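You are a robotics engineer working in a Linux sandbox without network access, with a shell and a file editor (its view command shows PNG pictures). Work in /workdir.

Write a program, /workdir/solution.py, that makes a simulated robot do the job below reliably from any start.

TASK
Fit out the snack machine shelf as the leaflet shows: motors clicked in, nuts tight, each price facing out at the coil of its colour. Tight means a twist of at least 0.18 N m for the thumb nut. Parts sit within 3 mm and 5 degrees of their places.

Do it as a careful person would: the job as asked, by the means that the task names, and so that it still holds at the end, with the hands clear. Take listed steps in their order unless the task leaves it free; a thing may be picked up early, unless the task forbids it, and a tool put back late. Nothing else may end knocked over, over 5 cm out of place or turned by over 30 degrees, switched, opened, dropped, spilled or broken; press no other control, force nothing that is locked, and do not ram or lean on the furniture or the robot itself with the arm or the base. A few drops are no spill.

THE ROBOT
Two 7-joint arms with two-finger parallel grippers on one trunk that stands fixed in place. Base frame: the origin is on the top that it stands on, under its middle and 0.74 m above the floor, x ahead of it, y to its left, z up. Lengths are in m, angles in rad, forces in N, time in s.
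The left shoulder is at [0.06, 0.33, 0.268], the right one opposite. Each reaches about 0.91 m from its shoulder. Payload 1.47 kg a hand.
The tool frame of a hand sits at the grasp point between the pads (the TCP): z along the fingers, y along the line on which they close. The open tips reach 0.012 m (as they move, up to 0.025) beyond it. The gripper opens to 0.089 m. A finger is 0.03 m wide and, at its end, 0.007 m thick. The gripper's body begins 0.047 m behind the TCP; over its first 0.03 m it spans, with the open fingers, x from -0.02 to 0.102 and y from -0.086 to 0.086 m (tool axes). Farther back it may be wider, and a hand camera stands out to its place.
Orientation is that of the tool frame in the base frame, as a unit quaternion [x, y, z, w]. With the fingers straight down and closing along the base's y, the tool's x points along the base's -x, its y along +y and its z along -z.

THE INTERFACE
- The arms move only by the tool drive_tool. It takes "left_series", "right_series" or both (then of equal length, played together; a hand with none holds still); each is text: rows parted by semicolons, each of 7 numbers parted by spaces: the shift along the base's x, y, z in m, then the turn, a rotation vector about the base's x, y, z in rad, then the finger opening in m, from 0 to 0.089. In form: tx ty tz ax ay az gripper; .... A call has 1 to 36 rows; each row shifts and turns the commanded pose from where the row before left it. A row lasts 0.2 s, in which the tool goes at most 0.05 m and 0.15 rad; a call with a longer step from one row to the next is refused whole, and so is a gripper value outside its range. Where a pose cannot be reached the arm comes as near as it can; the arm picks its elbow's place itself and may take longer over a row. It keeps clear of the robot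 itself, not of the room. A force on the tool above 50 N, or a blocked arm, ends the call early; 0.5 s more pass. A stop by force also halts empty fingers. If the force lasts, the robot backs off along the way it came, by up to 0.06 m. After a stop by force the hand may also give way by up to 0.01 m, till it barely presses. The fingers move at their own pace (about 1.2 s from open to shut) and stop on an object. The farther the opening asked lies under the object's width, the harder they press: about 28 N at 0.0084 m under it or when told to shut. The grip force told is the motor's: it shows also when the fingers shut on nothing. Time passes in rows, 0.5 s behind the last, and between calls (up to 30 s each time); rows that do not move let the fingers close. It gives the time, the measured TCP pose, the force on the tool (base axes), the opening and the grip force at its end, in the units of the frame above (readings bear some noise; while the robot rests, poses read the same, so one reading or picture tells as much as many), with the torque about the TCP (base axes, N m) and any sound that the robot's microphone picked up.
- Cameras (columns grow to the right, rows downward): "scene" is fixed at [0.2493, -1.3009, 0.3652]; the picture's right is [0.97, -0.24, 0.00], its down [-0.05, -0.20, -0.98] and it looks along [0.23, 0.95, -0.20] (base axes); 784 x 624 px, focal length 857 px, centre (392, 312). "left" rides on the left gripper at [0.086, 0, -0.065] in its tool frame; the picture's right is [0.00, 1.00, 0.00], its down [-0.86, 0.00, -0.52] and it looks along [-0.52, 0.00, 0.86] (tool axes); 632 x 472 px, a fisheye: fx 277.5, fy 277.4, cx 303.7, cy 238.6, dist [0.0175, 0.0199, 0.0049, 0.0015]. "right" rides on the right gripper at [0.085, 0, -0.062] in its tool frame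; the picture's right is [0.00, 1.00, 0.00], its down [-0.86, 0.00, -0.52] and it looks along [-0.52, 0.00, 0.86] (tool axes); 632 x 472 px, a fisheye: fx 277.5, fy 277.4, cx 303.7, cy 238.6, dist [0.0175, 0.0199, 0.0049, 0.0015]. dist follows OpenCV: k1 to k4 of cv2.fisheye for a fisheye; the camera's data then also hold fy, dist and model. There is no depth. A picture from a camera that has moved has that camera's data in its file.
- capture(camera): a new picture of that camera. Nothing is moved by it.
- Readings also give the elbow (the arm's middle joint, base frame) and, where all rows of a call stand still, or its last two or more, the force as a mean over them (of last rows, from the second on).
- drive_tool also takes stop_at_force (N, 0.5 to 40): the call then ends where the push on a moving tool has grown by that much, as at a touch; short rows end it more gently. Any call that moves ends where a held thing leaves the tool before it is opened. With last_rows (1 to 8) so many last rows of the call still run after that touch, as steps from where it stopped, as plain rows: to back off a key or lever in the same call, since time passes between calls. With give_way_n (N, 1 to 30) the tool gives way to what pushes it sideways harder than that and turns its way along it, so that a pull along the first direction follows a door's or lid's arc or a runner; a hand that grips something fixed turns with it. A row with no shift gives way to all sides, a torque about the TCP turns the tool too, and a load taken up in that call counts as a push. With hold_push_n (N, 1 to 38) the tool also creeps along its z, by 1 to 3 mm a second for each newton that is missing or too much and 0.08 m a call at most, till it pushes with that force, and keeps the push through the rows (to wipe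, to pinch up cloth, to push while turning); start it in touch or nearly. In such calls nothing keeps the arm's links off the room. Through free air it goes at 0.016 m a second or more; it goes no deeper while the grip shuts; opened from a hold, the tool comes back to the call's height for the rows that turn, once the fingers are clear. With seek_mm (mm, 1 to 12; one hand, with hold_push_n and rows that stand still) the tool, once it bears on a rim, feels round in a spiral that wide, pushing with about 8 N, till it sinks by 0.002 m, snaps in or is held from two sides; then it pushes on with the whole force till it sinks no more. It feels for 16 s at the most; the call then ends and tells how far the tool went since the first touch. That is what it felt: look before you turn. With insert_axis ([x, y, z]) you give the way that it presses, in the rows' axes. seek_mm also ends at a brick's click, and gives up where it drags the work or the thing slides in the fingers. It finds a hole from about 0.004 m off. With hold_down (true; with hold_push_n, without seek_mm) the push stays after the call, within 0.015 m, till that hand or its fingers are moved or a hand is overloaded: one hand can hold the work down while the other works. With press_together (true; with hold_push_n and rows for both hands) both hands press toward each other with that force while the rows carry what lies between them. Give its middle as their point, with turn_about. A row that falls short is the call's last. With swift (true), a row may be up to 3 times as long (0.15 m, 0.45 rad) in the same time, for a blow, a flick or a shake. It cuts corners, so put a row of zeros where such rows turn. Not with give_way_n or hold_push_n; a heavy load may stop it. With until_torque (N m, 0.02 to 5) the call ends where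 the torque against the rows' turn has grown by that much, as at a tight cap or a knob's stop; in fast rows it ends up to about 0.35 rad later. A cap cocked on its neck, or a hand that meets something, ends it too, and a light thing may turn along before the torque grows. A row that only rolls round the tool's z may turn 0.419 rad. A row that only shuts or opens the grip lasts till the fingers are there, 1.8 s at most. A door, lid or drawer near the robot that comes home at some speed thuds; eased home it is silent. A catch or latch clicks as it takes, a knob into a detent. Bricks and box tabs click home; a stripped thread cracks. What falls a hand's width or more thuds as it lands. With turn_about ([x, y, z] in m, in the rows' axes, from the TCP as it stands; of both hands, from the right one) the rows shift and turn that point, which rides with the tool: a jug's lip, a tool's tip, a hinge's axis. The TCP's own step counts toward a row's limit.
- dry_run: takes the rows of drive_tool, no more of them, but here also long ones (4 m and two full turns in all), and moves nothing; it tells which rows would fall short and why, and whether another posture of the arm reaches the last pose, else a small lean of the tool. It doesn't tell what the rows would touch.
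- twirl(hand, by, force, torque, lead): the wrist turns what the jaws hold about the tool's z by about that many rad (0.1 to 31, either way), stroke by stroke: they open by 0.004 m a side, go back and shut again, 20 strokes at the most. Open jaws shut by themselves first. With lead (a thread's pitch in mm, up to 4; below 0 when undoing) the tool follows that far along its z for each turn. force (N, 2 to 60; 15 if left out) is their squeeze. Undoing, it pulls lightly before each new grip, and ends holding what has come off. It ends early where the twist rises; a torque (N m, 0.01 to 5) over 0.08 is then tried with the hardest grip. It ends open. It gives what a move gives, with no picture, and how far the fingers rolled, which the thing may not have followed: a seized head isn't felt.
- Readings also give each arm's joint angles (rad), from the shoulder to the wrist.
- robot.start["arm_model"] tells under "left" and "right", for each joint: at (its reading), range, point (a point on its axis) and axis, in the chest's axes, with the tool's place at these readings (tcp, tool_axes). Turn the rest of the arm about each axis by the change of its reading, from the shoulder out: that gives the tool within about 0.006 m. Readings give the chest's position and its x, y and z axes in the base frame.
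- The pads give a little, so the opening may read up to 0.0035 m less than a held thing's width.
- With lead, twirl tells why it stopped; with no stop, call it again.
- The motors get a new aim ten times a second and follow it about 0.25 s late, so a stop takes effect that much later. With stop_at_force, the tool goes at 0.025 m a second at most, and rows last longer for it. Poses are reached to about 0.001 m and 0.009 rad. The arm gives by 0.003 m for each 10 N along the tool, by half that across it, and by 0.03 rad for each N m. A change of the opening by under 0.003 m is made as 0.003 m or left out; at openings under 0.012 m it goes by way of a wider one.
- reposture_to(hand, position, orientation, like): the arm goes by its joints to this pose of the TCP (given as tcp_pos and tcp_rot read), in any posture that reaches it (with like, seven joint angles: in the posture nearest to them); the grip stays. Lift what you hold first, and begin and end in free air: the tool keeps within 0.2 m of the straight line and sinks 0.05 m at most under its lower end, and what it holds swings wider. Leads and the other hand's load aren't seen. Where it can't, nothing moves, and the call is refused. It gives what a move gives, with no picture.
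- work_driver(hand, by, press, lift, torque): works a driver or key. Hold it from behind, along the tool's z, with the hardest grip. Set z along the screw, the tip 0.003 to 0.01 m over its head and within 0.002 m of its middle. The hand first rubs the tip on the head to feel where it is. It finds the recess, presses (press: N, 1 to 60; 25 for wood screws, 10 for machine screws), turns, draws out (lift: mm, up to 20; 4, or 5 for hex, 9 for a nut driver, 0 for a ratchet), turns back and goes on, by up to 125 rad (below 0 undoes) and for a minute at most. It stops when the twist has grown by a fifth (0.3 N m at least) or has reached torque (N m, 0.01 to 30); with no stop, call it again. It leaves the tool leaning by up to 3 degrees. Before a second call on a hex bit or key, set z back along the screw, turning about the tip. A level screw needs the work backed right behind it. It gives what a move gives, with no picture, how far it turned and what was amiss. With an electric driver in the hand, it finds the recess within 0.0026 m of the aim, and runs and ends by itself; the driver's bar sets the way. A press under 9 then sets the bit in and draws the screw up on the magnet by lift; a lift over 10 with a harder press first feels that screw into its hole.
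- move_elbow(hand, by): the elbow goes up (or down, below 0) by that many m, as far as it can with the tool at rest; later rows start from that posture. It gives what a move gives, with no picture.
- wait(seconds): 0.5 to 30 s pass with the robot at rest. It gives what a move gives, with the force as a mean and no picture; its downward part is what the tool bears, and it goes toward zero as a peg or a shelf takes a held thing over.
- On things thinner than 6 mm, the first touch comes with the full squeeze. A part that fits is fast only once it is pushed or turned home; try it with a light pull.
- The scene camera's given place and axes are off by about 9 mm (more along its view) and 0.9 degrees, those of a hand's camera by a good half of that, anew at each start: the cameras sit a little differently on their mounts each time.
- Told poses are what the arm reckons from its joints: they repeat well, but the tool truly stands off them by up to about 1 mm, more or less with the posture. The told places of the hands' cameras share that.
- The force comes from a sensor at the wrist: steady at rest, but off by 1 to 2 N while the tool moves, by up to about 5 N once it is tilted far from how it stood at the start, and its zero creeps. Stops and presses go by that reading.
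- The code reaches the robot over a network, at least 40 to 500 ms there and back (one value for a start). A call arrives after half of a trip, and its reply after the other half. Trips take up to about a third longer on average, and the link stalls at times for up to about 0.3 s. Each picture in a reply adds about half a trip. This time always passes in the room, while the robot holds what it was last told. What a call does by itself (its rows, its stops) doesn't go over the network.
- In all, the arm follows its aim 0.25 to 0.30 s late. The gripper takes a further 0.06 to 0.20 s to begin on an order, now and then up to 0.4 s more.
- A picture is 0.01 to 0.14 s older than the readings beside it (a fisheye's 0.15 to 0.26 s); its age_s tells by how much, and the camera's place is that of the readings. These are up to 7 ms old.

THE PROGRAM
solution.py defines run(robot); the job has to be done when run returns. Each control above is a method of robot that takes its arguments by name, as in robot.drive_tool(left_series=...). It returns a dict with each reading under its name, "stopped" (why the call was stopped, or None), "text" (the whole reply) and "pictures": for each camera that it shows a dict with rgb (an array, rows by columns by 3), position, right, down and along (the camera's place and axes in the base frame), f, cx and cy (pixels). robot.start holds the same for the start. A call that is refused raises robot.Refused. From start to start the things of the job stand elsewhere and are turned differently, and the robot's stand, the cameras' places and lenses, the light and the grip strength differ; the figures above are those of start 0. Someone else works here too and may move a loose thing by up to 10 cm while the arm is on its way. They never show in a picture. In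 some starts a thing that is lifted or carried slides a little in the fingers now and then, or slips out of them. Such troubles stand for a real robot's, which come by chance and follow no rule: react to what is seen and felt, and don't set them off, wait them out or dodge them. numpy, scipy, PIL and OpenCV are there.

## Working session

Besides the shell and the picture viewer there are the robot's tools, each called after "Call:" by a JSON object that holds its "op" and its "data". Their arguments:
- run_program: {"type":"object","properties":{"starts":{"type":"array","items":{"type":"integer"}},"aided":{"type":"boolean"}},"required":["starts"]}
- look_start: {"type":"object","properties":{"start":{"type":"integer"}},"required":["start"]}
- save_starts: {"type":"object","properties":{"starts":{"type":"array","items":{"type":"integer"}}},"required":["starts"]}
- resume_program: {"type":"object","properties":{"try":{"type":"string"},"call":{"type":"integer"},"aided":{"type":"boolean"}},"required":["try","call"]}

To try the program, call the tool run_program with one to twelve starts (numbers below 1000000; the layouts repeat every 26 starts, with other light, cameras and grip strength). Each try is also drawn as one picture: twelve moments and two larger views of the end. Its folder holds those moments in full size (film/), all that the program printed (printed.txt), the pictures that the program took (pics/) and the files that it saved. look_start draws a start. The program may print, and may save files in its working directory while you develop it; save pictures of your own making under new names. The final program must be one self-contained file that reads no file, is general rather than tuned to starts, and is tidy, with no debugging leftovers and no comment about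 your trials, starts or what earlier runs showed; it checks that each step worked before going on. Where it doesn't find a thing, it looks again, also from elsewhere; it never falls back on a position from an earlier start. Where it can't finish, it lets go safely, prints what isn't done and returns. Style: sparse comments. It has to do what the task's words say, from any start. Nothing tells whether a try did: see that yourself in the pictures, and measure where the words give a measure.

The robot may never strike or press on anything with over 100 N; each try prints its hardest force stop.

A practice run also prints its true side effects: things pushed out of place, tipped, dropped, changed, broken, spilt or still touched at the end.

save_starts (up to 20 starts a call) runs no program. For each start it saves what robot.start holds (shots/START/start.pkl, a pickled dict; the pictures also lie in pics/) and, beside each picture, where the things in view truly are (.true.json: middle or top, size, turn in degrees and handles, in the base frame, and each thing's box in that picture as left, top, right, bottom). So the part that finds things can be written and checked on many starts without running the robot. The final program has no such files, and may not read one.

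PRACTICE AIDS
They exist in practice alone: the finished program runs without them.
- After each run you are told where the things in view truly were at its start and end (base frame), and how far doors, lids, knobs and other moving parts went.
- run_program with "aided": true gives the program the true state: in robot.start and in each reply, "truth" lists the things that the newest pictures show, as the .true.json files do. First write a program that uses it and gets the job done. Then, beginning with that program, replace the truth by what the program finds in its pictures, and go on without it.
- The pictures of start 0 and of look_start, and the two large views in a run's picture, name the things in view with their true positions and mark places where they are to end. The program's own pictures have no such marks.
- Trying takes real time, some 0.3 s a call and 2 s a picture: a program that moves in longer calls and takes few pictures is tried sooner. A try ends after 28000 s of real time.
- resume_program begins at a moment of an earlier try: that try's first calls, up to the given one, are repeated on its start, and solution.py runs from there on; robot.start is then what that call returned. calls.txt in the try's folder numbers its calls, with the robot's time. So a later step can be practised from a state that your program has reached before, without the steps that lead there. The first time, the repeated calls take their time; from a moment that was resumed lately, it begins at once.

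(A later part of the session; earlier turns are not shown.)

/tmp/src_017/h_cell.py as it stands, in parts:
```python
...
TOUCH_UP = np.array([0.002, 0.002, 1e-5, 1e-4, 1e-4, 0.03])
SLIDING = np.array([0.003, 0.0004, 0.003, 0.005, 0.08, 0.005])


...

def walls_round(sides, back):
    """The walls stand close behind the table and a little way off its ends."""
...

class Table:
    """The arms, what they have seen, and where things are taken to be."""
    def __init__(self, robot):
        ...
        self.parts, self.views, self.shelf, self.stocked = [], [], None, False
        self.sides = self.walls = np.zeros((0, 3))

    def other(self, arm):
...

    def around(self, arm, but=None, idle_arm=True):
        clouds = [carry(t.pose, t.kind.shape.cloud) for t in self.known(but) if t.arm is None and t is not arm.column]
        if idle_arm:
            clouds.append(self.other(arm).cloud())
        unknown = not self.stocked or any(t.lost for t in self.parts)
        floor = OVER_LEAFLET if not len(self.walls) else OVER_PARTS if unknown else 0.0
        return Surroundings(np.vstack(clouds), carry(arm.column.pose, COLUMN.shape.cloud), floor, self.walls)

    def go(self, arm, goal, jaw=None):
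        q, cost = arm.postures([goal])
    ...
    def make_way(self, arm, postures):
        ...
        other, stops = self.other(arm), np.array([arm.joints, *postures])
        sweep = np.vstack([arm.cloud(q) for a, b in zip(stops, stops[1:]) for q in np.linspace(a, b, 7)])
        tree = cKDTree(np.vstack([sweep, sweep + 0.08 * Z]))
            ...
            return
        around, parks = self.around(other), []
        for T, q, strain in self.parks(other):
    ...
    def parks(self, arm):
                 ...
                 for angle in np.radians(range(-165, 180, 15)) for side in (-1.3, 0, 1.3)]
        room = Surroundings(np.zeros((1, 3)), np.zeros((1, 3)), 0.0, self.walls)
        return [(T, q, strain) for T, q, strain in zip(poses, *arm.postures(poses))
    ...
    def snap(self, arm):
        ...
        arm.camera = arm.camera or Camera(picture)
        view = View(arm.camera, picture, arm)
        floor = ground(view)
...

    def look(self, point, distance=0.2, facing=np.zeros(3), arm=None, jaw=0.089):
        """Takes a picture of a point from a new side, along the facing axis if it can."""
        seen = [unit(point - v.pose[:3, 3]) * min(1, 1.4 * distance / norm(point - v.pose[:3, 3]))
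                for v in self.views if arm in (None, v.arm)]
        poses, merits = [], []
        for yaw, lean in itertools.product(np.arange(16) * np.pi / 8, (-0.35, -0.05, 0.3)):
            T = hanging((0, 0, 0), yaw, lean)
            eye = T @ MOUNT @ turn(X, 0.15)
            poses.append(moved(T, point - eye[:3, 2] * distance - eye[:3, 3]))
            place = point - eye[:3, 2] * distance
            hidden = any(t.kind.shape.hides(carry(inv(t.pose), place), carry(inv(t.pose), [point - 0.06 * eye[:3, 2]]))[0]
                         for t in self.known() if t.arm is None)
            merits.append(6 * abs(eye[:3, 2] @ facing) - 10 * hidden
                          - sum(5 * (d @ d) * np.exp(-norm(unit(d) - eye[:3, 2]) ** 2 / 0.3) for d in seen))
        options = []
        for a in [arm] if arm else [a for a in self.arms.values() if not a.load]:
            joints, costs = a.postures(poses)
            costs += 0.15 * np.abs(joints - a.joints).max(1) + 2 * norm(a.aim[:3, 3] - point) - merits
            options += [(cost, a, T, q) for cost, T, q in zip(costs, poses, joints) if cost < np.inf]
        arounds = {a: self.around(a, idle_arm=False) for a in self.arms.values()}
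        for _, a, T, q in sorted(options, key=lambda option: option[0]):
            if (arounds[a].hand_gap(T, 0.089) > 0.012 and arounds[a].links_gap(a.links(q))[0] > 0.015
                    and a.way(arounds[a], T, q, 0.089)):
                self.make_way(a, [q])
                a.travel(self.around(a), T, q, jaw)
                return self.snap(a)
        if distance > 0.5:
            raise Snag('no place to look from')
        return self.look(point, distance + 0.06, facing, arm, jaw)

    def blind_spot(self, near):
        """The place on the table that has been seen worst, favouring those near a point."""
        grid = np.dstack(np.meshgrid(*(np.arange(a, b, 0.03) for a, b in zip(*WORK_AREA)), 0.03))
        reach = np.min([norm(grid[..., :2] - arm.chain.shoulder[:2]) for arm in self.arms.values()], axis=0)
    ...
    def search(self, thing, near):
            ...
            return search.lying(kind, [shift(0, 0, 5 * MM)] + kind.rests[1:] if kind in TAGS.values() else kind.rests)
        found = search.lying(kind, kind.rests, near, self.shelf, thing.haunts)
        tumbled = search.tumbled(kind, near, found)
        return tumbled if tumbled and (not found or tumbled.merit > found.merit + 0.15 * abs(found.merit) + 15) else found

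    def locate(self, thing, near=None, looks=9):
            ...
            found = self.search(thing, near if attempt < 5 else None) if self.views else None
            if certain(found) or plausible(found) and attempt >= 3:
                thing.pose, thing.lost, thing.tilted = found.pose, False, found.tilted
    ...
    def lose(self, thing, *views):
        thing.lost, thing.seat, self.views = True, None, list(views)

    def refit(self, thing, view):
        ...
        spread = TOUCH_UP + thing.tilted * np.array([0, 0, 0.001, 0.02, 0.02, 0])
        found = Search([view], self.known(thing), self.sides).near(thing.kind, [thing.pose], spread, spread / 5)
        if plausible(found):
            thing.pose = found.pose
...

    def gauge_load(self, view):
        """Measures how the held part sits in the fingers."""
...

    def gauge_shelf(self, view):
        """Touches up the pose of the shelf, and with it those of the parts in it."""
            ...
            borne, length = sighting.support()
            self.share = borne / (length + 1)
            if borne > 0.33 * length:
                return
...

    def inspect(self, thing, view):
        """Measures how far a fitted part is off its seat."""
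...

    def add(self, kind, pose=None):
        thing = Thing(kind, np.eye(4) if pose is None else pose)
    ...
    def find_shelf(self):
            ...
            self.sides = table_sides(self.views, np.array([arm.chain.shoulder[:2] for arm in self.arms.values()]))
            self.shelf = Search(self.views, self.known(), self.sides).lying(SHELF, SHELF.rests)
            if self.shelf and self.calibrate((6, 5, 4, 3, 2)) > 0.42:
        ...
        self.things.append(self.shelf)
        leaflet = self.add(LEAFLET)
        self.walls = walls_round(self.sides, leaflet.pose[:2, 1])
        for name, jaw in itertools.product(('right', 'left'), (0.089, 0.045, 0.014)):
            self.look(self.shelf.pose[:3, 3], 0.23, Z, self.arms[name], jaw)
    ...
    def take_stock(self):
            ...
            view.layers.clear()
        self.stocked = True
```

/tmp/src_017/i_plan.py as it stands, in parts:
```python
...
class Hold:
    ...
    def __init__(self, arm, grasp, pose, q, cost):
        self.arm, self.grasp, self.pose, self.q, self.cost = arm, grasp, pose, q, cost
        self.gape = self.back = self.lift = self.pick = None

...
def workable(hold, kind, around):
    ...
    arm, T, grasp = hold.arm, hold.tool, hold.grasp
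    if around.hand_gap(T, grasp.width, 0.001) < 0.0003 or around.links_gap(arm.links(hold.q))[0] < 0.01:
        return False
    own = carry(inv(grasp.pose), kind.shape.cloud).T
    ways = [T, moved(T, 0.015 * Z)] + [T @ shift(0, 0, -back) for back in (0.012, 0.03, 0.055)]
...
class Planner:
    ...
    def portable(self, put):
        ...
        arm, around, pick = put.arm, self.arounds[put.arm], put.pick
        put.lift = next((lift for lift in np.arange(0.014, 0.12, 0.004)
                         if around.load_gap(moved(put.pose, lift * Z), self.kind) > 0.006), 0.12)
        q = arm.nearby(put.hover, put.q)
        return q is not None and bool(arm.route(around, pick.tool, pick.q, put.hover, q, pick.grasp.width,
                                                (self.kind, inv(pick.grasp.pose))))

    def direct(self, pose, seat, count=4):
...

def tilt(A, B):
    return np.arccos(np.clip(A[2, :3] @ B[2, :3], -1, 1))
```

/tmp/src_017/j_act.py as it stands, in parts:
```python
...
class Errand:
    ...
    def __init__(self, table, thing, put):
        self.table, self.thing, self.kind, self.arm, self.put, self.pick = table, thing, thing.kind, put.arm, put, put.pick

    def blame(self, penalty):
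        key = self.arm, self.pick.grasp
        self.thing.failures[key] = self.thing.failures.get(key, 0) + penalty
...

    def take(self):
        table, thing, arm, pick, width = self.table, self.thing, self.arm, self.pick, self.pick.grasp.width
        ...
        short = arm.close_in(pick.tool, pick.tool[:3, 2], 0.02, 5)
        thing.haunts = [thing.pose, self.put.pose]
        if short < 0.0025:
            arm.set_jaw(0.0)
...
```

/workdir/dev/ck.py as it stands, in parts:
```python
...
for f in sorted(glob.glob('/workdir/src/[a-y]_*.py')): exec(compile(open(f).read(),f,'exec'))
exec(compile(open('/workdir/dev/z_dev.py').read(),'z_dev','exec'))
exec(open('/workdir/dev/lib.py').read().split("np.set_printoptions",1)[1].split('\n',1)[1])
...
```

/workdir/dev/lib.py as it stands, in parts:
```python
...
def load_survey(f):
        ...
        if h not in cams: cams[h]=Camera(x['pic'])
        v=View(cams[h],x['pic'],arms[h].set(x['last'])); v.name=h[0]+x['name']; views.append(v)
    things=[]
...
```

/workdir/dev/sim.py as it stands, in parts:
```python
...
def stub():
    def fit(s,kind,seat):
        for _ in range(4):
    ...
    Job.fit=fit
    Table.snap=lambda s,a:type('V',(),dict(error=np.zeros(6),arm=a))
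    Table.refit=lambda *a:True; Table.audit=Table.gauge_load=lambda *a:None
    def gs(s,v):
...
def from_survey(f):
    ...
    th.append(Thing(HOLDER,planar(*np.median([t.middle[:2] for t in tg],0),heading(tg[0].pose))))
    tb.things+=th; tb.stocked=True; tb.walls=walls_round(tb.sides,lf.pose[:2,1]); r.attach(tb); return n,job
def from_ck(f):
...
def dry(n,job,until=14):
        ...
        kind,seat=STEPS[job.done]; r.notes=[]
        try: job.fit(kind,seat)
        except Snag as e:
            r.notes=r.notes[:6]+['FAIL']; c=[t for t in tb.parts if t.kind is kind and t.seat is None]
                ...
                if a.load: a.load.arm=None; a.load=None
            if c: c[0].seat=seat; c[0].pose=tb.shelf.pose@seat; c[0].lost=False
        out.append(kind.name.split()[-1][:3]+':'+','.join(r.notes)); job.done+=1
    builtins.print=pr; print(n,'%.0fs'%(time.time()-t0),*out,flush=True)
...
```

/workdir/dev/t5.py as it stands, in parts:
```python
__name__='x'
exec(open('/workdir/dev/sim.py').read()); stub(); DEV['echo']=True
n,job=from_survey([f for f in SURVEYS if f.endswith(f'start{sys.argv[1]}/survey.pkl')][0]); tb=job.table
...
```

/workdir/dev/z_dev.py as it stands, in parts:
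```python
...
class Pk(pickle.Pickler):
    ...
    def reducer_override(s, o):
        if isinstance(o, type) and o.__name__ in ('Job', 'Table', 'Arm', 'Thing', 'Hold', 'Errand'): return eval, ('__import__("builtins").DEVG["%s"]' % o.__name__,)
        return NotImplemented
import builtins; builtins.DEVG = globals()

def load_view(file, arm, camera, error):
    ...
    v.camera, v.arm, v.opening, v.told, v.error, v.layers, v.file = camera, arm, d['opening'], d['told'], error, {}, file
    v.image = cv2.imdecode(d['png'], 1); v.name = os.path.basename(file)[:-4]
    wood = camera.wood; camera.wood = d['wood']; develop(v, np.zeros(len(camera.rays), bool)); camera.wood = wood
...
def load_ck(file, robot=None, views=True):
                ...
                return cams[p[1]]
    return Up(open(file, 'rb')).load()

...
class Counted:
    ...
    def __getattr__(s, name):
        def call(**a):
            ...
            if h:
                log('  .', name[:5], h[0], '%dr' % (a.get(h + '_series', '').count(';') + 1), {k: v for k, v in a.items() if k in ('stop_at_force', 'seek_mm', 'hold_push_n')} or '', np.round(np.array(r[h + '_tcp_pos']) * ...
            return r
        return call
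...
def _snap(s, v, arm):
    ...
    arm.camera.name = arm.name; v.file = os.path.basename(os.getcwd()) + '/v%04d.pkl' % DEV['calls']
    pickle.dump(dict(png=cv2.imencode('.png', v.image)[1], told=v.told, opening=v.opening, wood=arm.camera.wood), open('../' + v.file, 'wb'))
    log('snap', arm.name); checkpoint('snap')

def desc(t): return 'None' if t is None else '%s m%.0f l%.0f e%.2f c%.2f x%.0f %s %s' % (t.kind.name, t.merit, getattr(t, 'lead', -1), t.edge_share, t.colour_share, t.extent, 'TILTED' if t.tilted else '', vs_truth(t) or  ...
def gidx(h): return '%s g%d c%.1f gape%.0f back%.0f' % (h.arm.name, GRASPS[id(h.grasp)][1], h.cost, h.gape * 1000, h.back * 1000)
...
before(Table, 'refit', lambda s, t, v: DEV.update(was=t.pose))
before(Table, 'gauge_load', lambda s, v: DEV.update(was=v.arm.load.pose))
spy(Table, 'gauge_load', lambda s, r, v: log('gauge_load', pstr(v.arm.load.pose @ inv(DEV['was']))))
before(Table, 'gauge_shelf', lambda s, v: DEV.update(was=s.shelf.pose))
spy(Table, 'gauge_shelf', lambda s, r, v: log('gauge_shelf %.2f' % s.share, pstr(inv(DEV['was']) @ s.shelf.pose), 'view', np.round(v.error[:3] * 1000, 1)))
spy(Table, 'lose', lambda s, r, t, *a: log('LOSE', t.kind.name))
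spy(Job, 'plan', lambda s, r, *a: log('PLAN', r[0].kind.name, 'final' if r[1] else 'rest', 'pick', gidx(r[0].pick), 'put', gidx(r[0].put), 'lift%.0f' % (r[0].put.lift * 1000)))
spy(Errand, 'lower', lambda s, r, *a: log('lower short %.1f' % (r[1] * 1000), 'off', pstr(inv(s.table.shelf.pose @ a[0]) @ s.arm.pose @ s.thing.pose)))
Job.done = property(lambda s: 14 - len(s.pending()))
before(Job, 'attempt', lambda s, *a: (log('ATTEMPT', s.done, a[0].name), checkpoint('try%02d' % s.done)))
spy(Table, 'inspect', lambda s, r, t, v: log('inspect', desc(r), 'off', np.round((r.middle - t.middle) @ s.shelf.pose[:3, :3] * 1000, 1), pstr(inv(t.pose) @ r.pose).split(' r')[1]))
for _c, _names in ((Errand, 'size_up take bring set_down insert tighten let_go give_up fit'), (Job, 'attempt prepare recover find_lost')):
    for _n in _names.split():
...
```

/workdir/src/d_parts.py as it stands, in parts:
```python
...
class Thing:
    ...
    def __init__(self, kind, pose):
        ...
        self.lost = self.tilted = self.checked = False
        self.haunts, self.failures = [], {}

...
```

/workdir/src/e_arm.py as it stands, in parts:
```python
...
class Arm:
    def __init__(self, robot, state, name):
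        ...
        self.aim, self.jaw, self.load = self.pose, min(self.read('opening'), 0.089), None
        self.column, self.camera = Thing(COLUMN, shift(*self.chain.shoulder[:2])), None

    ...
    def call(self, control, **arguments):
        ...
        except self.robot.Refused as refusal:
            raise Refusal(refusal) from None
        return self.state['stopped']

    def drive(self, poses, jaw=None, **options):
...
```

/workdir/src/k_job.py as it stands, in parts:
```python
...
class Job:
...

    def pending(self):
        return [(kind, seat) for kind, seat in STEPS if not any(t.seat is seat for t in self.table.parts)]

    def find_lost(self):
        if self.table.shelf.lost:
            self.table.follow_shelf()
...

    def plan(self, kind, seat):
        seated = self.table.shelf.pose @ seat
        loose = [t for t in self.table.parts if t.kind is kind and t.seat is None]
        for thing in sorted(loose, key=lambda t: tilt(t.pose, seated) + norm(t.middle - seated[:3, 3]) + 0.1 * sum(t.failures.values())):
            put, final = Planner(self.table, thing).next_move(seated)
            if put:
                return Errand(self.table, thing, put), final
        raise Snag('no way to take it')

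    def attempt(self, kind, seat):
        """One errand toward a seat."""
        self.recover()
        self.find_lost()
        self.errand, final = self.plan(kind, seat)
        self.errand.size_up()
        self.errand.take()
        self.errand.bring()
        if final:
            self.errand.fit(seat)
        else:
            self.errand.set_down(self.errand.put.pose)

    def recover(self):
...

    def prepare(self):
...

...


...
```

```bash
cd /workdir && cat > /tmp/e2.py <<'E'
exec(open('/workdir/dev/ed.py').read())
f='h_cell.py'
sub(f,"SLIDING = np.array([0.003, 0.0004, 0.003, 0.005, 0.08, 0.005])\n","""STEADY = np.array([0.0003, 0.0005, 0.0003, 0.002, 0.002, 0.002])
SLIDING = np.array([0.004, 0.0006, 0.004, 0.005, 0.12, 0.005])
ASKEW = np.array([0.003, 0.003, 0.002, 0.03, 0.03, 0.03])
""")
cut(f,"def walls_round","class Table",'''def misfit(kind, pose, seated):
    """How far a part is shifted and turned from its seat."""
    points = [(0, 0, 0), kind.shape.middle]
    angle = min(norm(untwist(inv(seated @ twin) @ pose)[3:]) for twin in kind.twins)
    return norm(carry(pose, points) - carry(seated, points)).max(), tilt(pose, seated) if kind is NUT else angle


def tilt(A, B):
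    return np.arccos(np.clip(A[2, :3] @ B[2, :3], -1, 1))


def walls_round(sides):
    """The walls stand close behind the table and a little way off its ends."""
    facing = sides[:, :2] @ min(sides[sides[:, 0] > 0.5], key=lambda side: side[2])[:2]
    return (sides + np.where(facing > 0.7, 0.025, 0.12)[:, None] * Z)[facing > -0.7]


''')
cut('i_plan.py',"\n\ndef tilt(A, B):",None,"")
sub(f,"self.sides = self.walls = np.zeros((0, 3))","self.sides = self.walls = np.zeros((0, 3))\n        self.floor = OVER_LEAFLET")
cut(f,"    def around(self","    def go(self",'''    def around(self, arm, but=None, idle_arm=True):
        other = self.other(arm)
        clouds = [t.cloud for t in self.known(but) if t.arm is not arm and t is not arm.column]
        if idle_arm:
            clouds += [other.cloud(), other.hand.cloud]
        floor = max(self.floor, OVER_PARTS * any(t.lost for t in self.parts))
        return Surroundings(np.vstack(clouds), arm.column.cloud, floor, self.walls, other.posts(other.joints if idle_arm else None))

''')
cut(f,"        sweep = np.vstack([arm.cloud(q)","        around, parks =",'''        joints = np.vstack([np.linspace(a, b, 7) for a, b in zip(stops, stops[1:])])
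        sweep = np.vstack([arm.cloud(q) for q in joints])
        tree, wrists = cKDTree(np.vstack([sweep, sweep + 0.08 * Z])), cKDTree(arm.links(joints)[:, 6:].reshape(-1, 3))

        def crowding(q):
            berth = wrists.query(other.posts(q)[11:])[0].min()
            return np.exp(-tree.query(other.cloud(q))[0] / 0.025).sum() + np.exp((BERTH[1] - berth) / 0.02)

        now = crowding(other.joints)
        if now < 0.3 or other.load:
            return
''')
sub(f,"Surroundings(np.zeros((1, 3)), np.zeros((1, 3)), 0.0, self.walls)","Surroundings(np.zeros((1, 3)), np.zeros((1, 3)), 0.0, self.walls, None)")
sub(f,"view = View(arm.camera, picture, arm)","view = View(arm.camera, picture, arm, self.other(arm).hand)")
cut(f,"    def look(self","    def blind_spot",'''    def look(self, point, distance=0.2, facing=np.zeros(3), arm=None, jaw=0.089):
        """Takes a picture of a point from a new side: if it can, from the one that facing points to or from behind."""
        seen = [unit(point - v.pose[:3, 3]) * min(1, 1.4 * distance / norm(point - v.pose[:3, 3]))
                for v in self.views if arm in (None, v.arm)]
        busy = [a for a in self.arms.values() if a.load]
        screens = [(t.kind.shape, inv(t.pose)) for t in self.known() + [a.hand for a in busy] if t.arm is None]
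        poses, merits = [], []
        for yaw, lean in itertools.product(np.arange(16) * np.pi / 8, (0.3, -0.05, -0.35, -0.65)[:3 + (norm(facing[:2]) > 0.8)]):
            T = hanging((0, 0, 0), yaw, lean)
            eye = T @ MOUNT @ turn(X, 0.15)
            ray = eye[:3, 2]
            poses.append(moved(T, point - ray * distance - eye[:3, 3]))
            hidden = any(shape.hides(carry(back, point - ray * distance), carry(back, [point - 0.06 * ray]))[0] for shape, back in screens)
            merits.append(max(-8 * ray @ facing, 6 * ray @ facing) - 10 * hidden
                          - sum(5 * (d @ d) * np.exp(-norm(unit(d) - ray) ** 2 / 0.3) for d in seen))
        options, arounds = [], {}
        for a in [arm] if arm else [a for a in self.arms.values() if not a.load]:
            (joints, costs), arounds[a] = a.postures(poses), self.around(a, idle_arm=bool(busy))
            costs += 0.15 * np.abs(joints - a.joints).max(1) + 2 * norm(a.aim[:3, 3] - point) - merits
            usable = (costs < np.inf) & (arounds[a].berth(a.links(joints)) > BERTH[1]) & (arounds[a].links_gap(a.links(joints)) > 0.02)
            options += [(costs[i], a, poses[i], joints[i]) for i in np.flatnonzero(usable)]
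        options = [option for option in options if arounds[option[1]].hand_gap(option[2], 0.089) > (0.025 if busy else 0.015)]
        for _, a, T, q in sorted(options, key=lambda option: option[0])[:8]:
            if a.way(arounds[a], T, q, 0.089):
                self.make_way(a, [q])
                if a.way(self.around(a), T, q, 0.089):
                    a.travel(self.around(a), T, q, jaw)
                    return self.snap(a)
        if distance > 0.45:
            raise Snag('no place to look from')
        return self.look(point, distance + 0.05, facing, arm, jaw)

''')
sub(f,"""        found = search.lying(kind, kind.rests, near, self.shelf, thing.haunts)
        tumbled = search.tumbled(kind, near, found)
        return tumbled if tumbled and (not found or tumbled.merit > found.merit + 0.15 * abs(found.merit) + 15) else found
""","""        found = search.lying(kind, kind.rests, near, self.shelf)
        if thing.haunts:
            haunting = search.best(kind, thing.haunts * 10, 2 * TOUCH_UP, LYING)
            found = haunting if not found or haunting.merit > found.merit - 0.1 * abs(found.merit) else found
        tumbled = search.tumbled(kind, near, found)
        return tumbled if tumbled and (not found or tumbled.merit > found.merit + 0.15 * abs(found.merit) + 15) else found
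""")
sub(f,"plausible(found) and attempt >= 3:","plausible(found) and (attempt >= 3 or kind is LEAFLET):")
sub(f,"thing.lost, thing.seat, self.views = True, None, list(views)","thing.lost, thing.seat, thing.checked, self.views = True, None, False, list(views)")
sub(f,"""        found = Search([view], self.known(thing), self.sides).near(thing.kind, [thing.pose], spread, spread / 5)
""","""        search = Search([view], self.known(thing), self.sides)
        found = search.near(thing.kind, [thing.pose], spread, spread / 5)
        if thing.kind in (COVER, *TAGS.values()):
            found = search.slide(found, found.pose[:3, 0], (-7.5, 7.5), spread / 5)
""")
cut(f,"    def gauge_load","    def gauge_shelf",'''    def gauge_load(self, view, side=None):
        """Measures how the held part sits in the fingers. Its own hand's camera sees a thin part edge on."""
        arm, thing = view.arm, view.arm.load
        kind, down = thing.kind, -arm.pose[2, :3]
        search = Search([view, side] if side else [view], self.known(thing), self.sides, arm)
        found = kept = search.judge(kind, thing.pose, STEADY)
        if side or kind not in (*THIN, NUT):
            spread = SLIDING + (kind in COILS.values()) * np.array([0, 0, 0, 0.04, 0, 0.03])
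            starts = [moved(thing.pose, sag * down) for sag in np.linspace(0, 0.009, 12)]
            found = search.near(kind, starts, spread, np.maximum(spread / 6, STEADY))
            found = search.slide(found, X, (-4.5, 4.5), np.maximum(spread / 6, STEADY))
        elif kind in TAGS.values():
            found = search.slide(kept, down, (-1.5, 12), STEADY)
        thing.pose = (found if found.merit > kept.merit + 0.02 * abs(kept.merit) + 5 else kept).pose

    def side_view(self, arm):
        """What the other arm sees of this one's load, if it can get there."""
        thing, self.views = arm.load, []
        try:
            view = self.look(carry(thing.placed, thing.kind.shape.middle), 0.18 + 0.3 * thing.kind.shape.radius, arm.pose[:3, 1])
        except Snag as snag:
            print(f'No side view: {snag}')
            view = None
        else:
            self.line_up(view)
        self.make_way(arm, [arm.joints])
        return view

    def line_up(self, view):
        fit([sight(self.shelf, view, self.known())], {}, (4, 3, 2, 1.5), [view])

''')
sub(f,"            self.share = borne / (length + 1)\n","")
cut(f,"    def inspect(self","    def add(self",'''    def inspect(self, thing):
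        """Measures where a fitted part is, from the present views."""
        kind, search = thing.kind, Search(self.views, self.known(thing), self.sides)
        if kind not in THIN:
            return search.near(kind, [thing.pose] * 5, ASKEW, ASKEW / 4)
        found = search.best(kind, [thing.pose] * 5, ASKEW, ASKEW / 4)
        return search.slide(found, found.pose[:3, int(kind is DIVIDER)], (-6, 6), ASKEW / 4)

    def verify(self, thing, view=None):
        """Checks from up to three sides that a fitted part sits in its seat; if not, it counts as loose again."""
        kind, self.views = thing.kind, [view] if view and thing.kind not in THIN else []
        facing = {DIVIDER: X, **dict.fromkeys(TAGS.values(), -Y)}.get(kind, np.zeros(3))
        for count in (1, 2, 3):
            if len(self.views) < count:
                self.look(thing.middle, 0.16 + 0.4 * kind.shape.radius, thing.pose[:3, :3] @ facing)
            (self.gauge_shelf if count == 1 else self.line_up)(self.views[-1])
            found = self.inspect(thing)
            off, angle = misfit(kind, found.pose, thing.pose)
            if plausible(found) and off < 0.0022 and (angle < 0.06 or kind is NUT):
                thing.checked = True
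                return
        if plausible(found):
            thing.seat, thing.pose, thing.tilted = None, found.pose, True
        else:
            self.lose(thing, *self.views)
        raise Snag('it is not in its seat')

''')
sub(f,"""            self.shelf = Search(self.views, self.known(), self.sides).lying""","""            self.walls = walls_round(self.sides)
            self.shelf = Search(self.views, self.known(), self.sides).lying""")
sub(f,"""        leaflet = self.add(LEAFLET)
        self.walls = walls_round(self.sides, leaflet.pose[:2, 1])
""","""        self.add(LEAFLET)
        self.floor = OVER_PARTS
""")
sub(f,"        self.stocked = True","        self.stocked, self.floor = True, 0.0")
# ---- planner
f='i_plan.py'
sub(f,"""    if around.hand_gap(T, grasp.width, 0.001) < 0.0003 or around.links_gap(arm.links(hold.q))[0] < 0.01:
        return False
""","""    links = arm.links(hold.q)
    berth = around.berth(links)[0]
    if around.hand_gap(T, grasp.width, 0.001) < 0.0003 or around.links_gap(links)[0] < 0.01 or berth < BERTH[0]:
        return False
    hold.cost += 12 * np.exp((BERTH[0] - berth) / 0.02)
""")
sub(f,"""        put.lift = next((lift for lift in np.arange(0.014, 0.12, 0.004)
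                         if around.load_gap(moved(put.pose, lift * Z), self.kind) > 0.006), 0.12)
        q = arm.nearby(put.hover, put.q)
        return q is not None and bool(arm.route(around, pick.tool, pick.q, put.hover, q, pick.grasp.width,
                                                (self.kind, inv(pick.grasp.pose))))
""","""        put.lift = next((lift for lift in np.arange(0.012, 0.12, 0.004)
                         if around.load_gap(moved(put.pose, lift * Z), self.kind) > 0.006), 0.12) + 0.012
        q = arm.nearby(put.hover, put.q)
        return q is not None and bool(arm.route(around, pick.tool, pick.q, put.hover, q, pick.grasp.width,
                                                (self.kind, inv(pick.grasp.pose)))) and self.reachable(pick)

    def reachable(self, pick):
        if pick.pose is self.thing.pose and pick.reached is None:
            q = pick.arm.nearby(pick.poised, pick.q)
            around = self.table.around(pick.arm, idle_arm=False)
            pick.reached = q is not None and bool(pick.arm.way(around, pick.poised, q, 0.089))
        return pick.reached is not False

    def in_place(self):
        \"\"\"A hold on a part that is to stay where it is.\"\"\"
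        picks = sorted(self.picks(self.thing.pose, [g for g in self.kind.grasps if g.firm], 6), key=lambda hold: hold.cost)
        pick = next(filter(self.reachable, picks), None)
        if pick:
            pick.pick, pick.lift = pick, 0.0
        return pick
""")
sub(f,"self.gape = self.back = self.lift = self.pick = None","self.gape = self.back = self.lift = self.pick = self.reached = None")
E
python3 /tmp/e2.py
```

```text
(no output)
```

```bash
cd /workdir && cat > /tmp/e3.py <<'E'
exec(open('/workdir/dev/ed.py').read())
f='j_act.py'
sub(f,"""put.arm, put, put.pick
""","""put.arm, put, put.pick
        self.anchored, self.returns = put is put.pick, 0
        self.slack = 0.004 if thing.kind is MOTOR else 0.0023
""")
cut(f,"    def take(self):",None,'''    def holding(self):
        width = self.pick.grasp.width
        return max(0.5 * width, width - 0.004) < self.arm.read('opening') < width + 0.003

    def take(self):
        table, thing, arm, pick = self.table, self.thing, self.arm, self.pick
        arm.set_jaw(pick.gape)
        short = arm.close_in(pick.tool, pick.tool[:3, 2], 0.02, 5)
        thing.haunts = [thing.pose, self.put.pose]
        if short < 0.0025:
            arm.set_jaw(0.0)
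        if short >= 0.0025 or not self.holding():
            self.blame(2)
            table.lose(thing)
            arm.set_jaw(max(pick.gape, min(arm.read('opening') + 0.006, 0.089)))
            arm.glide(pick.poised, 0.015)
            raise Snag('the grasp missed')
        off = untwist(inv(arm.pose) @ pick.tool) * (1, 0, 1, 0, 1, 0)
        thing.pose, thing.arm, thing.tilted, arm.load = twist(off) @ inv(pick.grasp.pose), arm, False, thing
        if not self.anchored and arm.feel([moved(arm.aim, 0.012 * Z)], 14):
            self.blame(4)
            self.anchored = True
            raise Snag('it is stuck')

    def bring(self):
        arm, put = self.arm, self.put
        arm.travel(self.table.around(arm), put.hover, arm.nearby(put.hover, put.q))

    def let_go(self, pose):
        thing, arm = self.thing, self.arm
        thing.pose, thing.arm, arm.load = pose, None, None
        arm.set_jaw(max(self.put.gape, min(arm.read('opening'), 0.089)))
        arm.follow(between(arm.aim, arm.aim @ shift(0, 0, -0.015), 0.005)
                   + between(arm.aim @ shift(0, 0, -0.015), arm.aim @ shift(0, 0, -self.put.back), 0.02))
        arm.set_jaw(max(self.put.gape, 0.05))

    def lower(self, seat, push, thorough):
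        """Lowers the part into a seat or, with none, onto its rest. Gives the tool's goal and how far short it caught."""
        table, arm, put = self.table, self.arm, self.put
        side = table.side_view(arm) if thorough else None
        view, target = table.snap(arm), put.pose
        if not self.holding():
            raise Snag('it has slipped out')
        table.gauge_load(view, side)
        if seat is not None:
            table.gauge_shelf(view)
            target = min((table.shelf.pose @ seat @ twin for twin in self.kind.twins), key=lambda T: norm(untwist(inv(T) @ put.pose)[3:]))
        goal = target @ inv(self.thing.pose) @ inv(twist(view.error))
        arm.glide(moved(goal, put.lift * Z), 0.015)
        short = arm.close_in(goal, -Z, min(self.kind.rise, put.lift - 0.012), push, 0.003)
        for _ in range(2):
            aside = (arm.pose - goal)[:3, 3] * (1, 1, 0)
            if short > self.slack and 0.0006 < norm(aside) < 0.003:
                beside = moved(arm.aim, 0.0007 * unit(aside))
                arm.feel([beside, moved(beside, -(short + 0.003) * Z)], push, 0.002)
                short = (arm.pose - goal)[2, 3]
        return goal, short

    def back_up(self, goal):
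        self.arm.glide(moved(self.arm.aim, ((goal - self.arm.aim)[2, 3] + self.put.lift) * Z), 0.01)

    def set_down(self):
        for attempt in range(3):
            goal, short = self.lower(None, 3, attempt > 0)
            if short < 0.003 or attempt == 2:
                break
            self.back_up(goal)
        self.thing.haunts.append(self.put.pose)
        if short >= 0.003:
            self.table.lose(self.thing)
        self.let_go(self.put.pose)

    def give_up(self):
        """Frees the hand: takes the part back to where it came from, unless it has fallen or has to stay."""
        table, thing, arm, pick = self.table, self.thing, self.arm, self.pick
        arm.call('wait', seconds=1.0)
        self.returns += 1
        if self.anchored or self.returns > 3:
            if not self.anchored:
                arm.feel([moved(arm.aim, -thing.cloud[:, 2].min() * Z)], 3)
            table.lose(thing)
            self.let_go(thing.placed)
        elif arm.read('opening') < max(0.5 * pick.grasp.width, pick.grasp.width - 0.006):
            thing.pose, thing.arm, arm.load = thing.placed, None, None
            table.lose(thing)
            arm.drive([moved(arm.aim, 0.01 * Z), moved(arm.aim, 0.03 * Z)], pick.gape)
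        else:
            self.put, pick.lift = pick, self.kind.rise + 0.02
            self.bring()
            self.set_down()

    def fit(self, seat):
        table, thing = self.table, self.thing
        if not self.anchored:
            self.bring()
            self.insert(moved(seat, 0.006 * Z) if self.kind is NUT else seat)
        elif self.kind is MOTOR and not self.click():
            self.blame(4)
            raise Snag('it does not click')
        if self.kind is NUT:
            self.tighten(table.shelf.pose @ seat)
        thing.seat, thing.checked = seat, self.kind is MOTOR or self.put is self.pick
        self.let_go(table.shelf.pose @ seat)
        if not thing.checked:
            table.verify(thing, None if self.kind in THIN else table.snap(self.arm))

    def insert(self, seat):
        arm, kind = self.arm, self.kind
        for attempt in range(5):
            goal, short = self.lower(seat, PUSH[kind], attempt >= (1 if kind in (*THIN, NUT) else 2))
            if short > self.slack and attempt >= {MOTOR: 0, COVER: 1, NUT: 1}.get(kind, 2):
                arm.drive([arm.aim] * 5, hold_push_n=10, seek_mm=2 if kind in COILS.values() else 4, insert_axis=[0, 0, -1])
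                short = (arm.pose - goal)[2, 3]
                if self.slack < short < 0.5 * kind.rise:
                    arm.feel([moved(arm.aim, -(short + 0.002) * Z)], PUSH[kind], 0.002)
                    short = (arm.pose - goal)[2, 3]
            if short <= self.slack and (kind is not MOTOR or self.click()):
                return
            self.back_up(goal)
        self.blame(4)
        raise Snag('it does not go in')

    def click(self):
        arm = self.arm
        for force in (20, 32, 40):
            if 'snap' not in arm.sounds:
                arm.feel([moved(arm.aim, -force * 0.0006 * Z)], force, 0.002)
                arm.glide(moved(arm.aim, max((arm.pose - arm.aim)[2, 3], 0) * Z), 0.004)
        self.anchored |= 'snap' in arm.sounds
        return 'snap' in arm.sounds

    def tighten(self, seated):
        """Turns the nut down a few strokes at a time, setting the hand back on the stud's axis in between."""
        arm, self.anchored = self.arm, True
        self.thing.haunts = [moved(seated, rise * Z) for rise in (0, 0.003, 0.006)]
        home = np.r_[arm.pose[:2, 3], seated[2, 3] + 0.008 + tip(self.pick.grasp.width)]
        for _ in range(8):
            stopped = arm.call('twirl', hand=arm.name, by=9, force=20, torque=0.25, lead=1.0) or ''
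            arm.catch_up(True)
            if 'torque asked' in stopped:
                return
            if not 0.028 < arm.read('opening') < 0.045:
                break
            arm.jaw = float(arm.read('opening'))
            arm.feel([hanging(home, heading(arm.pose))], 8, 0.002)
        raise Snag('the nut does not get tight')
''')
sub(f,"        thing.haunts = [thing.pose, self.put.pose]\n","        thing.haunts, arm.sounds = [thing.pose, self.put.pose], ''\n")
sub('e_arm.py',"""            raise Refusal(refusal) from None
""","""            raise Refusal(refusal) from None
        self.sounds += self.state['heard'] or ''
""")
sub('e_arm.py',"self.column, self.camera = Thing(COLUMN, shift(*self.chain.shoulder[:2])), None","self.column, self.camera, self.sounds = Thing(COLUMN, shift(*self.chain.shoulder[:2])), None, ''")
sub('d_parts.py',"self.haunts, self.failures = [], {}","self.haunts, self.failures, self.refits = [], {}, 0")
sub('h_cell.py',"off < 0.0022 and","off < 0.0022 + 0.0003 * min(thing.refits, 2) and")
sub('h_cell.py',"""        if plausible(found):
            thing.seat, thing.pose""","""        thing.refits += 1
        if plausible(found):
            thing.seat, thing.pose""")
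f='k_job.py'
cut(f,"    def pending(self):","    def find_lost",'''    def pending(self):
        return [(kind, seat) for kind, seat in STEPS
                if not any(t.checked and np.array_equal(t.seat, seat) for t in self.table.parts)]

''')
cut(f,"    def plan(self","    def recover",'''    def plan(self, kind, seat):
        """The next errand toward a seat, and whether it ends there."""
        seated = self.table.shelf.pose @ seat
        loose = [t for t in self.table.parts if t.kind is kind and t.seat is None]
        for thing in sorted(loose, key=lambda t: tilt(t.pose, seated) + norm(t.middle - seated[:3, 3]) + 0.1 * sum(t.failures.values())):
            planner, (off, angle) = Planner(self.table, thing), misfit(kind, thing.pose, seated)
            stays = angle < 0.2 and (kind is NUT and off < 0.0078 or kind is MOTOR and off < 0.004 and sum(thing.failures.values()) < 4)
            put, final = (planner.in_place(), True) if stays else planner.next_move(seated)
            if put:
                return Errand(self.table, thing, put), final
            thing.failures[None] = thing.failures.get(None, 0) + 0.1
        raise Snag('no way to take it')

    def attempt(self, kind, seat):
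        table = self.table
        self.recover()
        self.find_lost()
        for thing in [t for t in table.parts if t.kind is kind and not t.checked]:
            off, angle = misfit(kind, thing.pose, table.shelf.pose @ seat)
            if thing.seat is not None or kind not in (MOTOR, NUT) and off < 0.002 and angle < 0.05:
                thing.seat, thing.pose = seat, table.shelf.pose @ seat
                return table.verify(thing)
        self.errand, final = self.plan(kind, seat)
        self.errand.size_up()
        self.errand.take()
        if final:
            self.errand.fit(seat)
        else:
            self.errand.bring()
            self.errand.set_down()

''')
cut(f,"    def work(self):",None,'''    def work(self):
        tries = {}
        while self.pending():
            kind, seat = self.pending()[0]
            tries[id(seat)] = tries.get(id(seat), 0) + 1
            if tries[id(seat)] > 14:
                raise Snag(f'the {kind.name} cannot be fitted')
            try:
                self.attempt(kind, seat)
            except Snag as snag:
                print(f'{kind.name}: {snag}')

    def stand_clear(self):
        for _ in range(5):
            try:
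                self.recover()
                for arm in self.table.arms.values():
                    if arm.aim[2, 3] < 0.17:
                        arm.glide(moved(arm.aim, (0.2 - arm.aim[2, 3]) * Z))
                return
            except Snag as snag:
                print(f'Standing clear: {snag}')


def run(robot):
    job = Job(robot)
    try:
        job.prepare()
        job.work()
    except Snag as snag:
        print(f'Stopped: {snag}')
    job.stand_clear()
    left = [kind.name for kind, _ in job.pending()]
    print('Not done: ' + ', '.join(left) if left else 'All parts are fitted.')
''')
# ---- dev
f='/workdir/dev/z_dev.py'
sub(f,"    v.image = cv2.imdecode","    v.other_hand = Thing(hand_kind(d['hand'][0]), d['hand'][1]) if 'hand' in d else Thing(hand_kind(89), shift(0, 0, 5))\n    v.image = cv2.imdecode")
sub(f,"opening=v.opening, wood","hand=(int(round(s.other(arm).read('opening') / MM)), v.other_hand.pose), opening=v.opening, wood")
sub(f,"before(Table, 'gauge_load', lambda s, v:","before(Table, 'gauge_load', lambda s, v, *a:")
sub(f,"spy(Table, 'gauge_load', lambda s, r, v: log('gauge_load', pstr(v.arm.load.pose @ inv(DEV['was']))))",
"spy(Table, 'gauge_load', lambda s, r, v, side=None: log('gauge_load', 'SIDE' if side else '', np.round((v.arm.load.middle - carry(DEV['was'], v.arm.load.kind.shape.middle)) * 1000, 1), pstr(v.arm.load.pose @ inv(DEV['was'])).split(' r')[1], held_err(v.arm.load)))")
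sub(f,"def desc(t)","def held_err(t): return vs_truth(Thing(t.kind, t.placed))\ndef desc(t)")
sub(f,"log('gauge_shelf %.2f' % s.share,","log('gauge_shelf %.2f' % (lambda a, b: a / (b + 1))(*sight(s.shelf, v, s.known()).support()),")
sub(f,"log('lower short %.1f' % (r[1] * 1000), 'off', pstr(inv(s.table.shelf.pose @ a[0]) @ s.arm.pose @ s.thing.pose)))","log('lower short %.1f' % (r[1] * 1000), 'off', np.round((s.arm.pose - r[0])[:3, 3] @ s.table.shelf.pose[:3, :3] * 1000, 1)))")
sub(f,"lambda s, r, t, v: log('inspect'","lambda s, r, t: log('inspect'")
sub(f,"let_go give_up fit'), ","let_go give_up fit'), (Table, 'verify look'), ")
sub(f,"r['text'][-200:].replace('\\n', '|') if name == 'twirl' or 'seek_mm' in a else ''","r['text'].split('chest axes')[-1].split('\\n', 1)[-1].replace('\\n', '|')[:150] if name == 'twirl' or 'seek_mm' in a else ''")
sub(f,"        return NotImplemented\n","        return NotImplemented\n")
sub(f,"    return Up(open(file, 'rb')).load()","""    d = Up(open(file, 'rb')).load(); tb = d['job'].table; tb.__dict__.setdefault('floor', 0.0)
    for t in tb.things: t.__dict__.setdefault('refits', 0); t.__dict__.setdefault('checked', t.seat is not None)
    for a in tb.arms.values(): a.__dict__.setdefault('sounds', '')
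    return d""")
E
python3 /tmp/e3.py && dev/mk.sh && cat > dev/sim.py.new <<'E'
E
python3 - <<'E'
exec(open('/workdir/dev/ed.py').read())
f='/workdir/dev/sim.py'
cut(f,"    def fit(s,kind,seat):","    Table.snap=","    def vf(s,t,v=None):\n        if t.kind in THIN: s.views=[]; s.look(t.middle,.16+.4*t.kind.shape.radius,t.pose[:3,:3]@(X if t.kind is DIVIDER else -Y)); s.robot.notes.append('v%.1f'%abs((s.last.pose@MOUNT)[:3,2]@t.pose[:3,:3]@(X if t.kind is DIVIDER else -Y)))\n        t.checked=True\n    Table.verify=vf; Table.line_up=lambda *a:None\n    def sv(e,seat,push,th):\n        if e.kind in THIN:\n            v=e.table.side_view(e.arm); e.table.robot.notes.append('s%.1f/%.0f'%(abs((v.arm_pose@MOUNT)[:3,2]@e.arm.pose[:3,1]),100*norm((v.arm_pose@MOUNT)[:3,3]-e.arm.pose[:3,3])) if v else 'NOSIDE')\n    before(Errand,'lower',sv)\n")
sub(f,"Table.snap=lambda s,a:type('V',(),dict(error=np.zeros(6),arm=a))","Table.snap=lambda s,a:(setattr(s,'last',a),type('V',(),dict(error=np.zeros(6),arm=a,arm_pose=a.pose)))[1]")
sub(f,"Table.audit=Table.gauge_load=lambda *a:None","Table.audit=Table.gauge_load=lambda *a:None")
sub(f,"tb.stocked=True; tb.walls=walls_round(tb.sides,lf.pose[:2,1])","tb.stocked=True; tb.floor=0; tb.walls=walls_round(tb.sides)")
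sub(f,"        try: job.fit(kind,seat)\n","        try:\n            for _ in range(5):\n                try: job.attempt(kind,seat)\n                except Snag as e: print(e)\n                if STEPS[job.done%14][1] is not seat: break\n            else: raise Snag\n")
sub(f,"c[0].lost=False\n","c[0].lost=False; c[0].checked=True\n            else: break\n")
sub(f,"; job.done+=1","")
E
rm dev/sim.py.new; dev/simall.sh
```

```text
                                                                  ~~~~~~~~~~~^^^
  File "<string>", line 44, in load_fitted
  File "<string>", line 27, in load_survey
TypeError: View.__init__() missing 1 required positional argument: 'other_hand'
                                                                  ~~~~~~~~~~~^^^
  File "<string>", line 44, in load_fitted
  File "<string>", line 27, in load_survey
TypeError: View.__init__() missing 1 required positional argument: 'other_hand'
```

```bash
cd /workdir && sed -i "s/v=View(cams\[h\],x\['pic'\],arms\[h\].set(x\['last'\]))/v=View(cams[h],x['pic'],arms[h].set(x['last']),Thing(hand_kind(89),shift(0,0,5)))/" dev/lib.py && dev/simall.sh
```

```text
0 40s div:L6,s0.9/23,v0.9 div:L7,s0.9/23,v0.9 mot:R4 mot:r7,R4 mot:r11,R4 coi:R1 coi:L2 coi:R6 cov:R4 nut:R2 nut:R2 tag:R2,s0.9/23,v0.9 tag:R1,s0.9/23,v0.9 tag:R1,s0.9/23,v0.9
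1 77s div:L2,s0.9/24,v0.9 div:L2,s0.9/24,v0.9 mot:r8,R4 mot:r10,R3 mot:r17,r11,L6 coi:L2 coi:L2 coi:R6 cov:R3 nut:R2 nut:R6 tag:R2,s0.9/23,v0.8 tag:R3,s0.9/23,v0.9 tag:R3,s0.8/23,v0.9
2 45s div:L2,s0.9/24,v0.9 div:L2,s0.9/24,v0.9 mot:R4 mot:r8,R4 mot:r14,R4 coi:R2 coi:L2 coi:R6 cov:R3 nut:R2 nut:R2 tag:R2,s0.8/23,v0.9 tag:R2,s0.8/23,v0.7 tag:R3,s0.8/27,v0.9
3 47s div:L4,s0.9/25,v0.9 div:L7,s0.3/23,v0.9 mot:r8,R4 mot:r9,R4 mot:r9,R4 coi:R1 coi:R2 coi:R5 cov:R4 nut:R2 nut:R2 tag:R2,s0.9/23,v0.9 tag:R2,s0.9/23,v0.9 tag:R2,s0.9/23,v0.9
4 76s div:L3,s0.9/24,v0.9 div:L4,s0.9/25,v0.9 mot:r8,R4 mot:r16,r9,R5 mot:r8,R5 coi:L2 coi:L3 coi:R6 cov:R3 nut:R2 nut:R2 tag:R3,s0.9/23,v0.9 tag:R2,s0.9/23,v0.9 tag:R2,s0.9/23,v0.9
5 46s div:L4,s0.9/24,v0.9 div:L7,s0.9/25,v0.9 mot:R4 mot:r16,r9,R4 mot:r8,R4 coi:R1 coi:L2 coi:R6 cov:R3 nut:R2 nut:R2 tag:R1,s0.9/23,v0.9 tag:R1,s0.9/23,v0.9 tag:R1,s0.9/23,v0.9
6 52s div:L6,s0.6/24,v0.9 div:L9,s0.6/22,v0.9 mot:r11,R4 mot:r8,R3 mot:r8,R4 coi:R2 coi:R3 coi:R6 cov:R3 nut:R1 nut:R6 tag:R2,s0.3/28,v0.9 tag:R2,s0.3/28,v0.9 tag:R3,s0.6/28,v0.6
7 74s div:L3,s0.9/25,v0.9 div:L4,s0.9/25,v0.9 mot:R4 mot:r9,R4 mot:r16,r8,R5 coi:L2 coi:L4 coi:R6 cov:R3 nut:R2 nut:R2 tag:R3,s0.9/23,v0.9 tag:R3,s0.0/18,v0.9 tag:R2,s0.7/28,v0.9
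8 38s div:L2,s0.9/24,v0.9 div:R2,s0.9/24,v0.9 mot:R4 mot:r10,R4 mot:r8,drive(r h15 l-9 m99),R4,repos(r h30 l-9 m99) coi:R2 coi:R2 coi:R6 cov:R3 nut:R3 nut:R3 tag:R2,s0.8/23,v0.9 tag:R4,s0.8/27,v0.9 tag:R3,s0.1/18,v0.9
9 69s div:R2,s0.9/24,v0.9 div:R2,s0.8/34,v0.9 mot:r8,R4 mot:r8,R4 mot:r10,R4 coi:R1 coi:R2 coi:R6 cov:R3 nut:R2 nut:R2 tag:R2,s0.9/23,v0.9 tag:R3,s0.0/18,v0.9 tag:R2,s0.0/18,v0.9
10 220s div:R2,s0.9/24,v0.9 div:L2,s0.9/24,v0.9 mot:r15,r16,r15,[no way to take it],[no way to take it],FAIL mot:[no way to take it],[no way to take it],[no way to take it],[no way to take it],[no way to take it],FAIL mot:r8,R5 coi:R2 coi:R3 coi:R6 cov:R4 nut:R7 nut:R3 tag:R2,s0.7/28,v0.8 tag:R2,s0.7/28,v0.8 tag:R2,s0.9/28,v0.8
11 54s div:L4,s0.9/24,v0.9 div:L6,s0.9/25,v0.9 mot:r9,R4 mot:r9,R4 mot:r9,R5 coi:R2 coi:L2 coi:R6 cov:R3 nut:R2 nut:R2 tag:R2,s0.9/23,v0.9 tag:R2,s0.9/23,v0.9 tag:R2,s0.9/23,v0.9
12 69s div:L4,s0.9/25,v0.9 div:L5,s0.3/24,v0.9 mot:r12,R4 mot:r14,r8,R4 mot:r8,R4 coi:L2 coi:L4 coi:R6 cov:R3 nut:R2 nut:R2 tag:R3,s0.0/18,v0.9 tag:R3,s0.0/18,v0.9 tag:R3,s0.0/18,v0.9
```

```bash
cd /workdir && python3 - <<'E'
exec(open('/workdir/dev/ed.py').read())
f='h_cell.py'
sub(f,"facing=np.zeros(3), arm=None, jaw=0.089):","facing=np.zeros(3), arm=None, jaw=0.089, square=0.0):")
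sub(f,"""            poses.append(moved(T, point - ray * distance - eye[:3, 3]))
""","""            if abs(ray @ facing) < square:
                continue
            poses.append(moved(T, point - ray * distance - eye[:3, 3]))
""")
sub(f,"distance + 0.05, facing, arm, jaw)","distance + 0.05, facing, arm, jaw, square)")
sub(f,"""            view = self.look(carry(thing.placed, thing.kind.shape.middle), 0.18 + 0.3 * thing.kind.shape.radius, arm.pose[:3, 1])""",
"""            view = self.look(carry(thing.placed, thing.kind.shape.middle), 0.18 + 0.3 * thing.kind.shape.radius,
                             arm.pose[:3, 1], square=0.42)""")
E
cat > dev/t11.py <<'E'
__name__='x'
exec(open('/workdir/dev/sim.py').read()); stub()
n,job=from_survey([f for f in SURVEYS if 'start10' in f][0]); tb=job.table
for t in tb.things: print(t.kind.name,pstr(t.pose))
print(tb.walls)
dry(n,job,2)
for k in range(4):
    e,final=job.plan(*STEPS[2]); print(final,gidx(e.pick),gidx(e.put),pstr(e.pick.pose),'->',pstr(e.put.pose),tilt(e.put.pose,np.eye(4)).round(1))
    job.attempt(*STEPS[2])
E
OMP_NUM_THREADS=1 timeout 500 python3 dev/t11.py 2>&1 | tail -34 | cut -c1-220
```

```text
shelf [369.0, -293.0, 0.0] r[0.0, 0.0, 87.0]
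divider [448.0, 200.0, 8.0] r[-0.0, -0.0, -117.0]
divider [428.0, 160.0, 8.0] r[-0.0, -0.0, -117.0]
red coil [445.0, -43.6, 0.0] r[0.0, 0.0, -88.0]
red price tag [407.0, -558.0, 5.0] r[0.0, 0.0, -83.0]
yellow coil [420.6, 54.2, 0.0] r[0.0, 0.0, -84.0]
yellow price tag [298.0, -572.0, 5.0] r[0.0, 0.0, -83.0]
green coil [438.0, -130.0, 0.0] r[0.0, 0.0, -90.0]
green price tag [352.0, -565.0, 5.0] r[0.0, 0.0, -83.0]
cover [484.0, -535.0, 0.0] r[0.0, 0.0, -86.0]
motor [164.9, -424.4, 27.0] r[26.9, -112.2, -112.2]
motor [209.1, -472.3, 27.0] r[59.2, 83.0, 83.0]
motor [435.2, -478.0, 27.0] r[65.3, -75.1, -75.1]
thumb nut [131.0, -533.0, 0.0] r[0.0, 0.0, 66.0]
thumb nut [391.0, -657.0, 0.0] r[0.0, 0.0, 113.0]
leaflet [667.0, -321.0, 0.0] r[0.0, 0.0, -88.0]
rack [438.0, 180.0, 0.0] r[-0.0, -0.0, -117.0]
holder [351.9, -565.0, 0.0] r[0.0, 0.0, -83.0]
[[ 1.    0.    0.82]
 [ 0.    1.    0.51]
 [-0.   -1.    1.12]]
10 9s div:R2,s0.9/24,v0.9 div:L2,s0.9/24,v0.9
False right g41 c0.2 gape64 back85 right g41 c14.6 gape64 back85 [209.1, -472.3, 27.0] r[59.2, 83.0, 83.0] -> [194.8, -669.4, 27.0] r[88.3, 20.3, 20.3] 1.6
False right g34 c0.9 gape64 back85 right g34 c16.3 gape64 back85 [164.9, -424.4, 27.0] r[26.9, -112.2, -112.2] -> [98.5, -789.1, 27.0] r[60.6, -81.3, -81.3] 1.6
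False right g38 c0.2 gape64 back85 right g38 c14.9 gape64 back85 [435.2, -478.0, 27.0] r[65.3, -75.1, -75.1] -> [373.6, -762.3, 27.0] r[83.8, -38.7, -38.7] 1.6
Traceback (most recent call last):
  File "/workdir/dev/t11.py", line 8, in <module>
    e,final=job.plan(*STEPS[2]); print(final,gidx(e.pick),gidx(e.put),pstr(e.pick.pose),'->',pstr(e.put.pose),tilt(e.put.pose,np.eye(4)).round(1))
            ~~~~~~~~^^^^^^^^^^^
  File "z_dev", line 101, in g
  File "z_dev", line 101, in g
  File "/workdir/src/k_job.py", line 40, in plan
    raise Snag('no way to take it')
x.Snag: no way to take it
```

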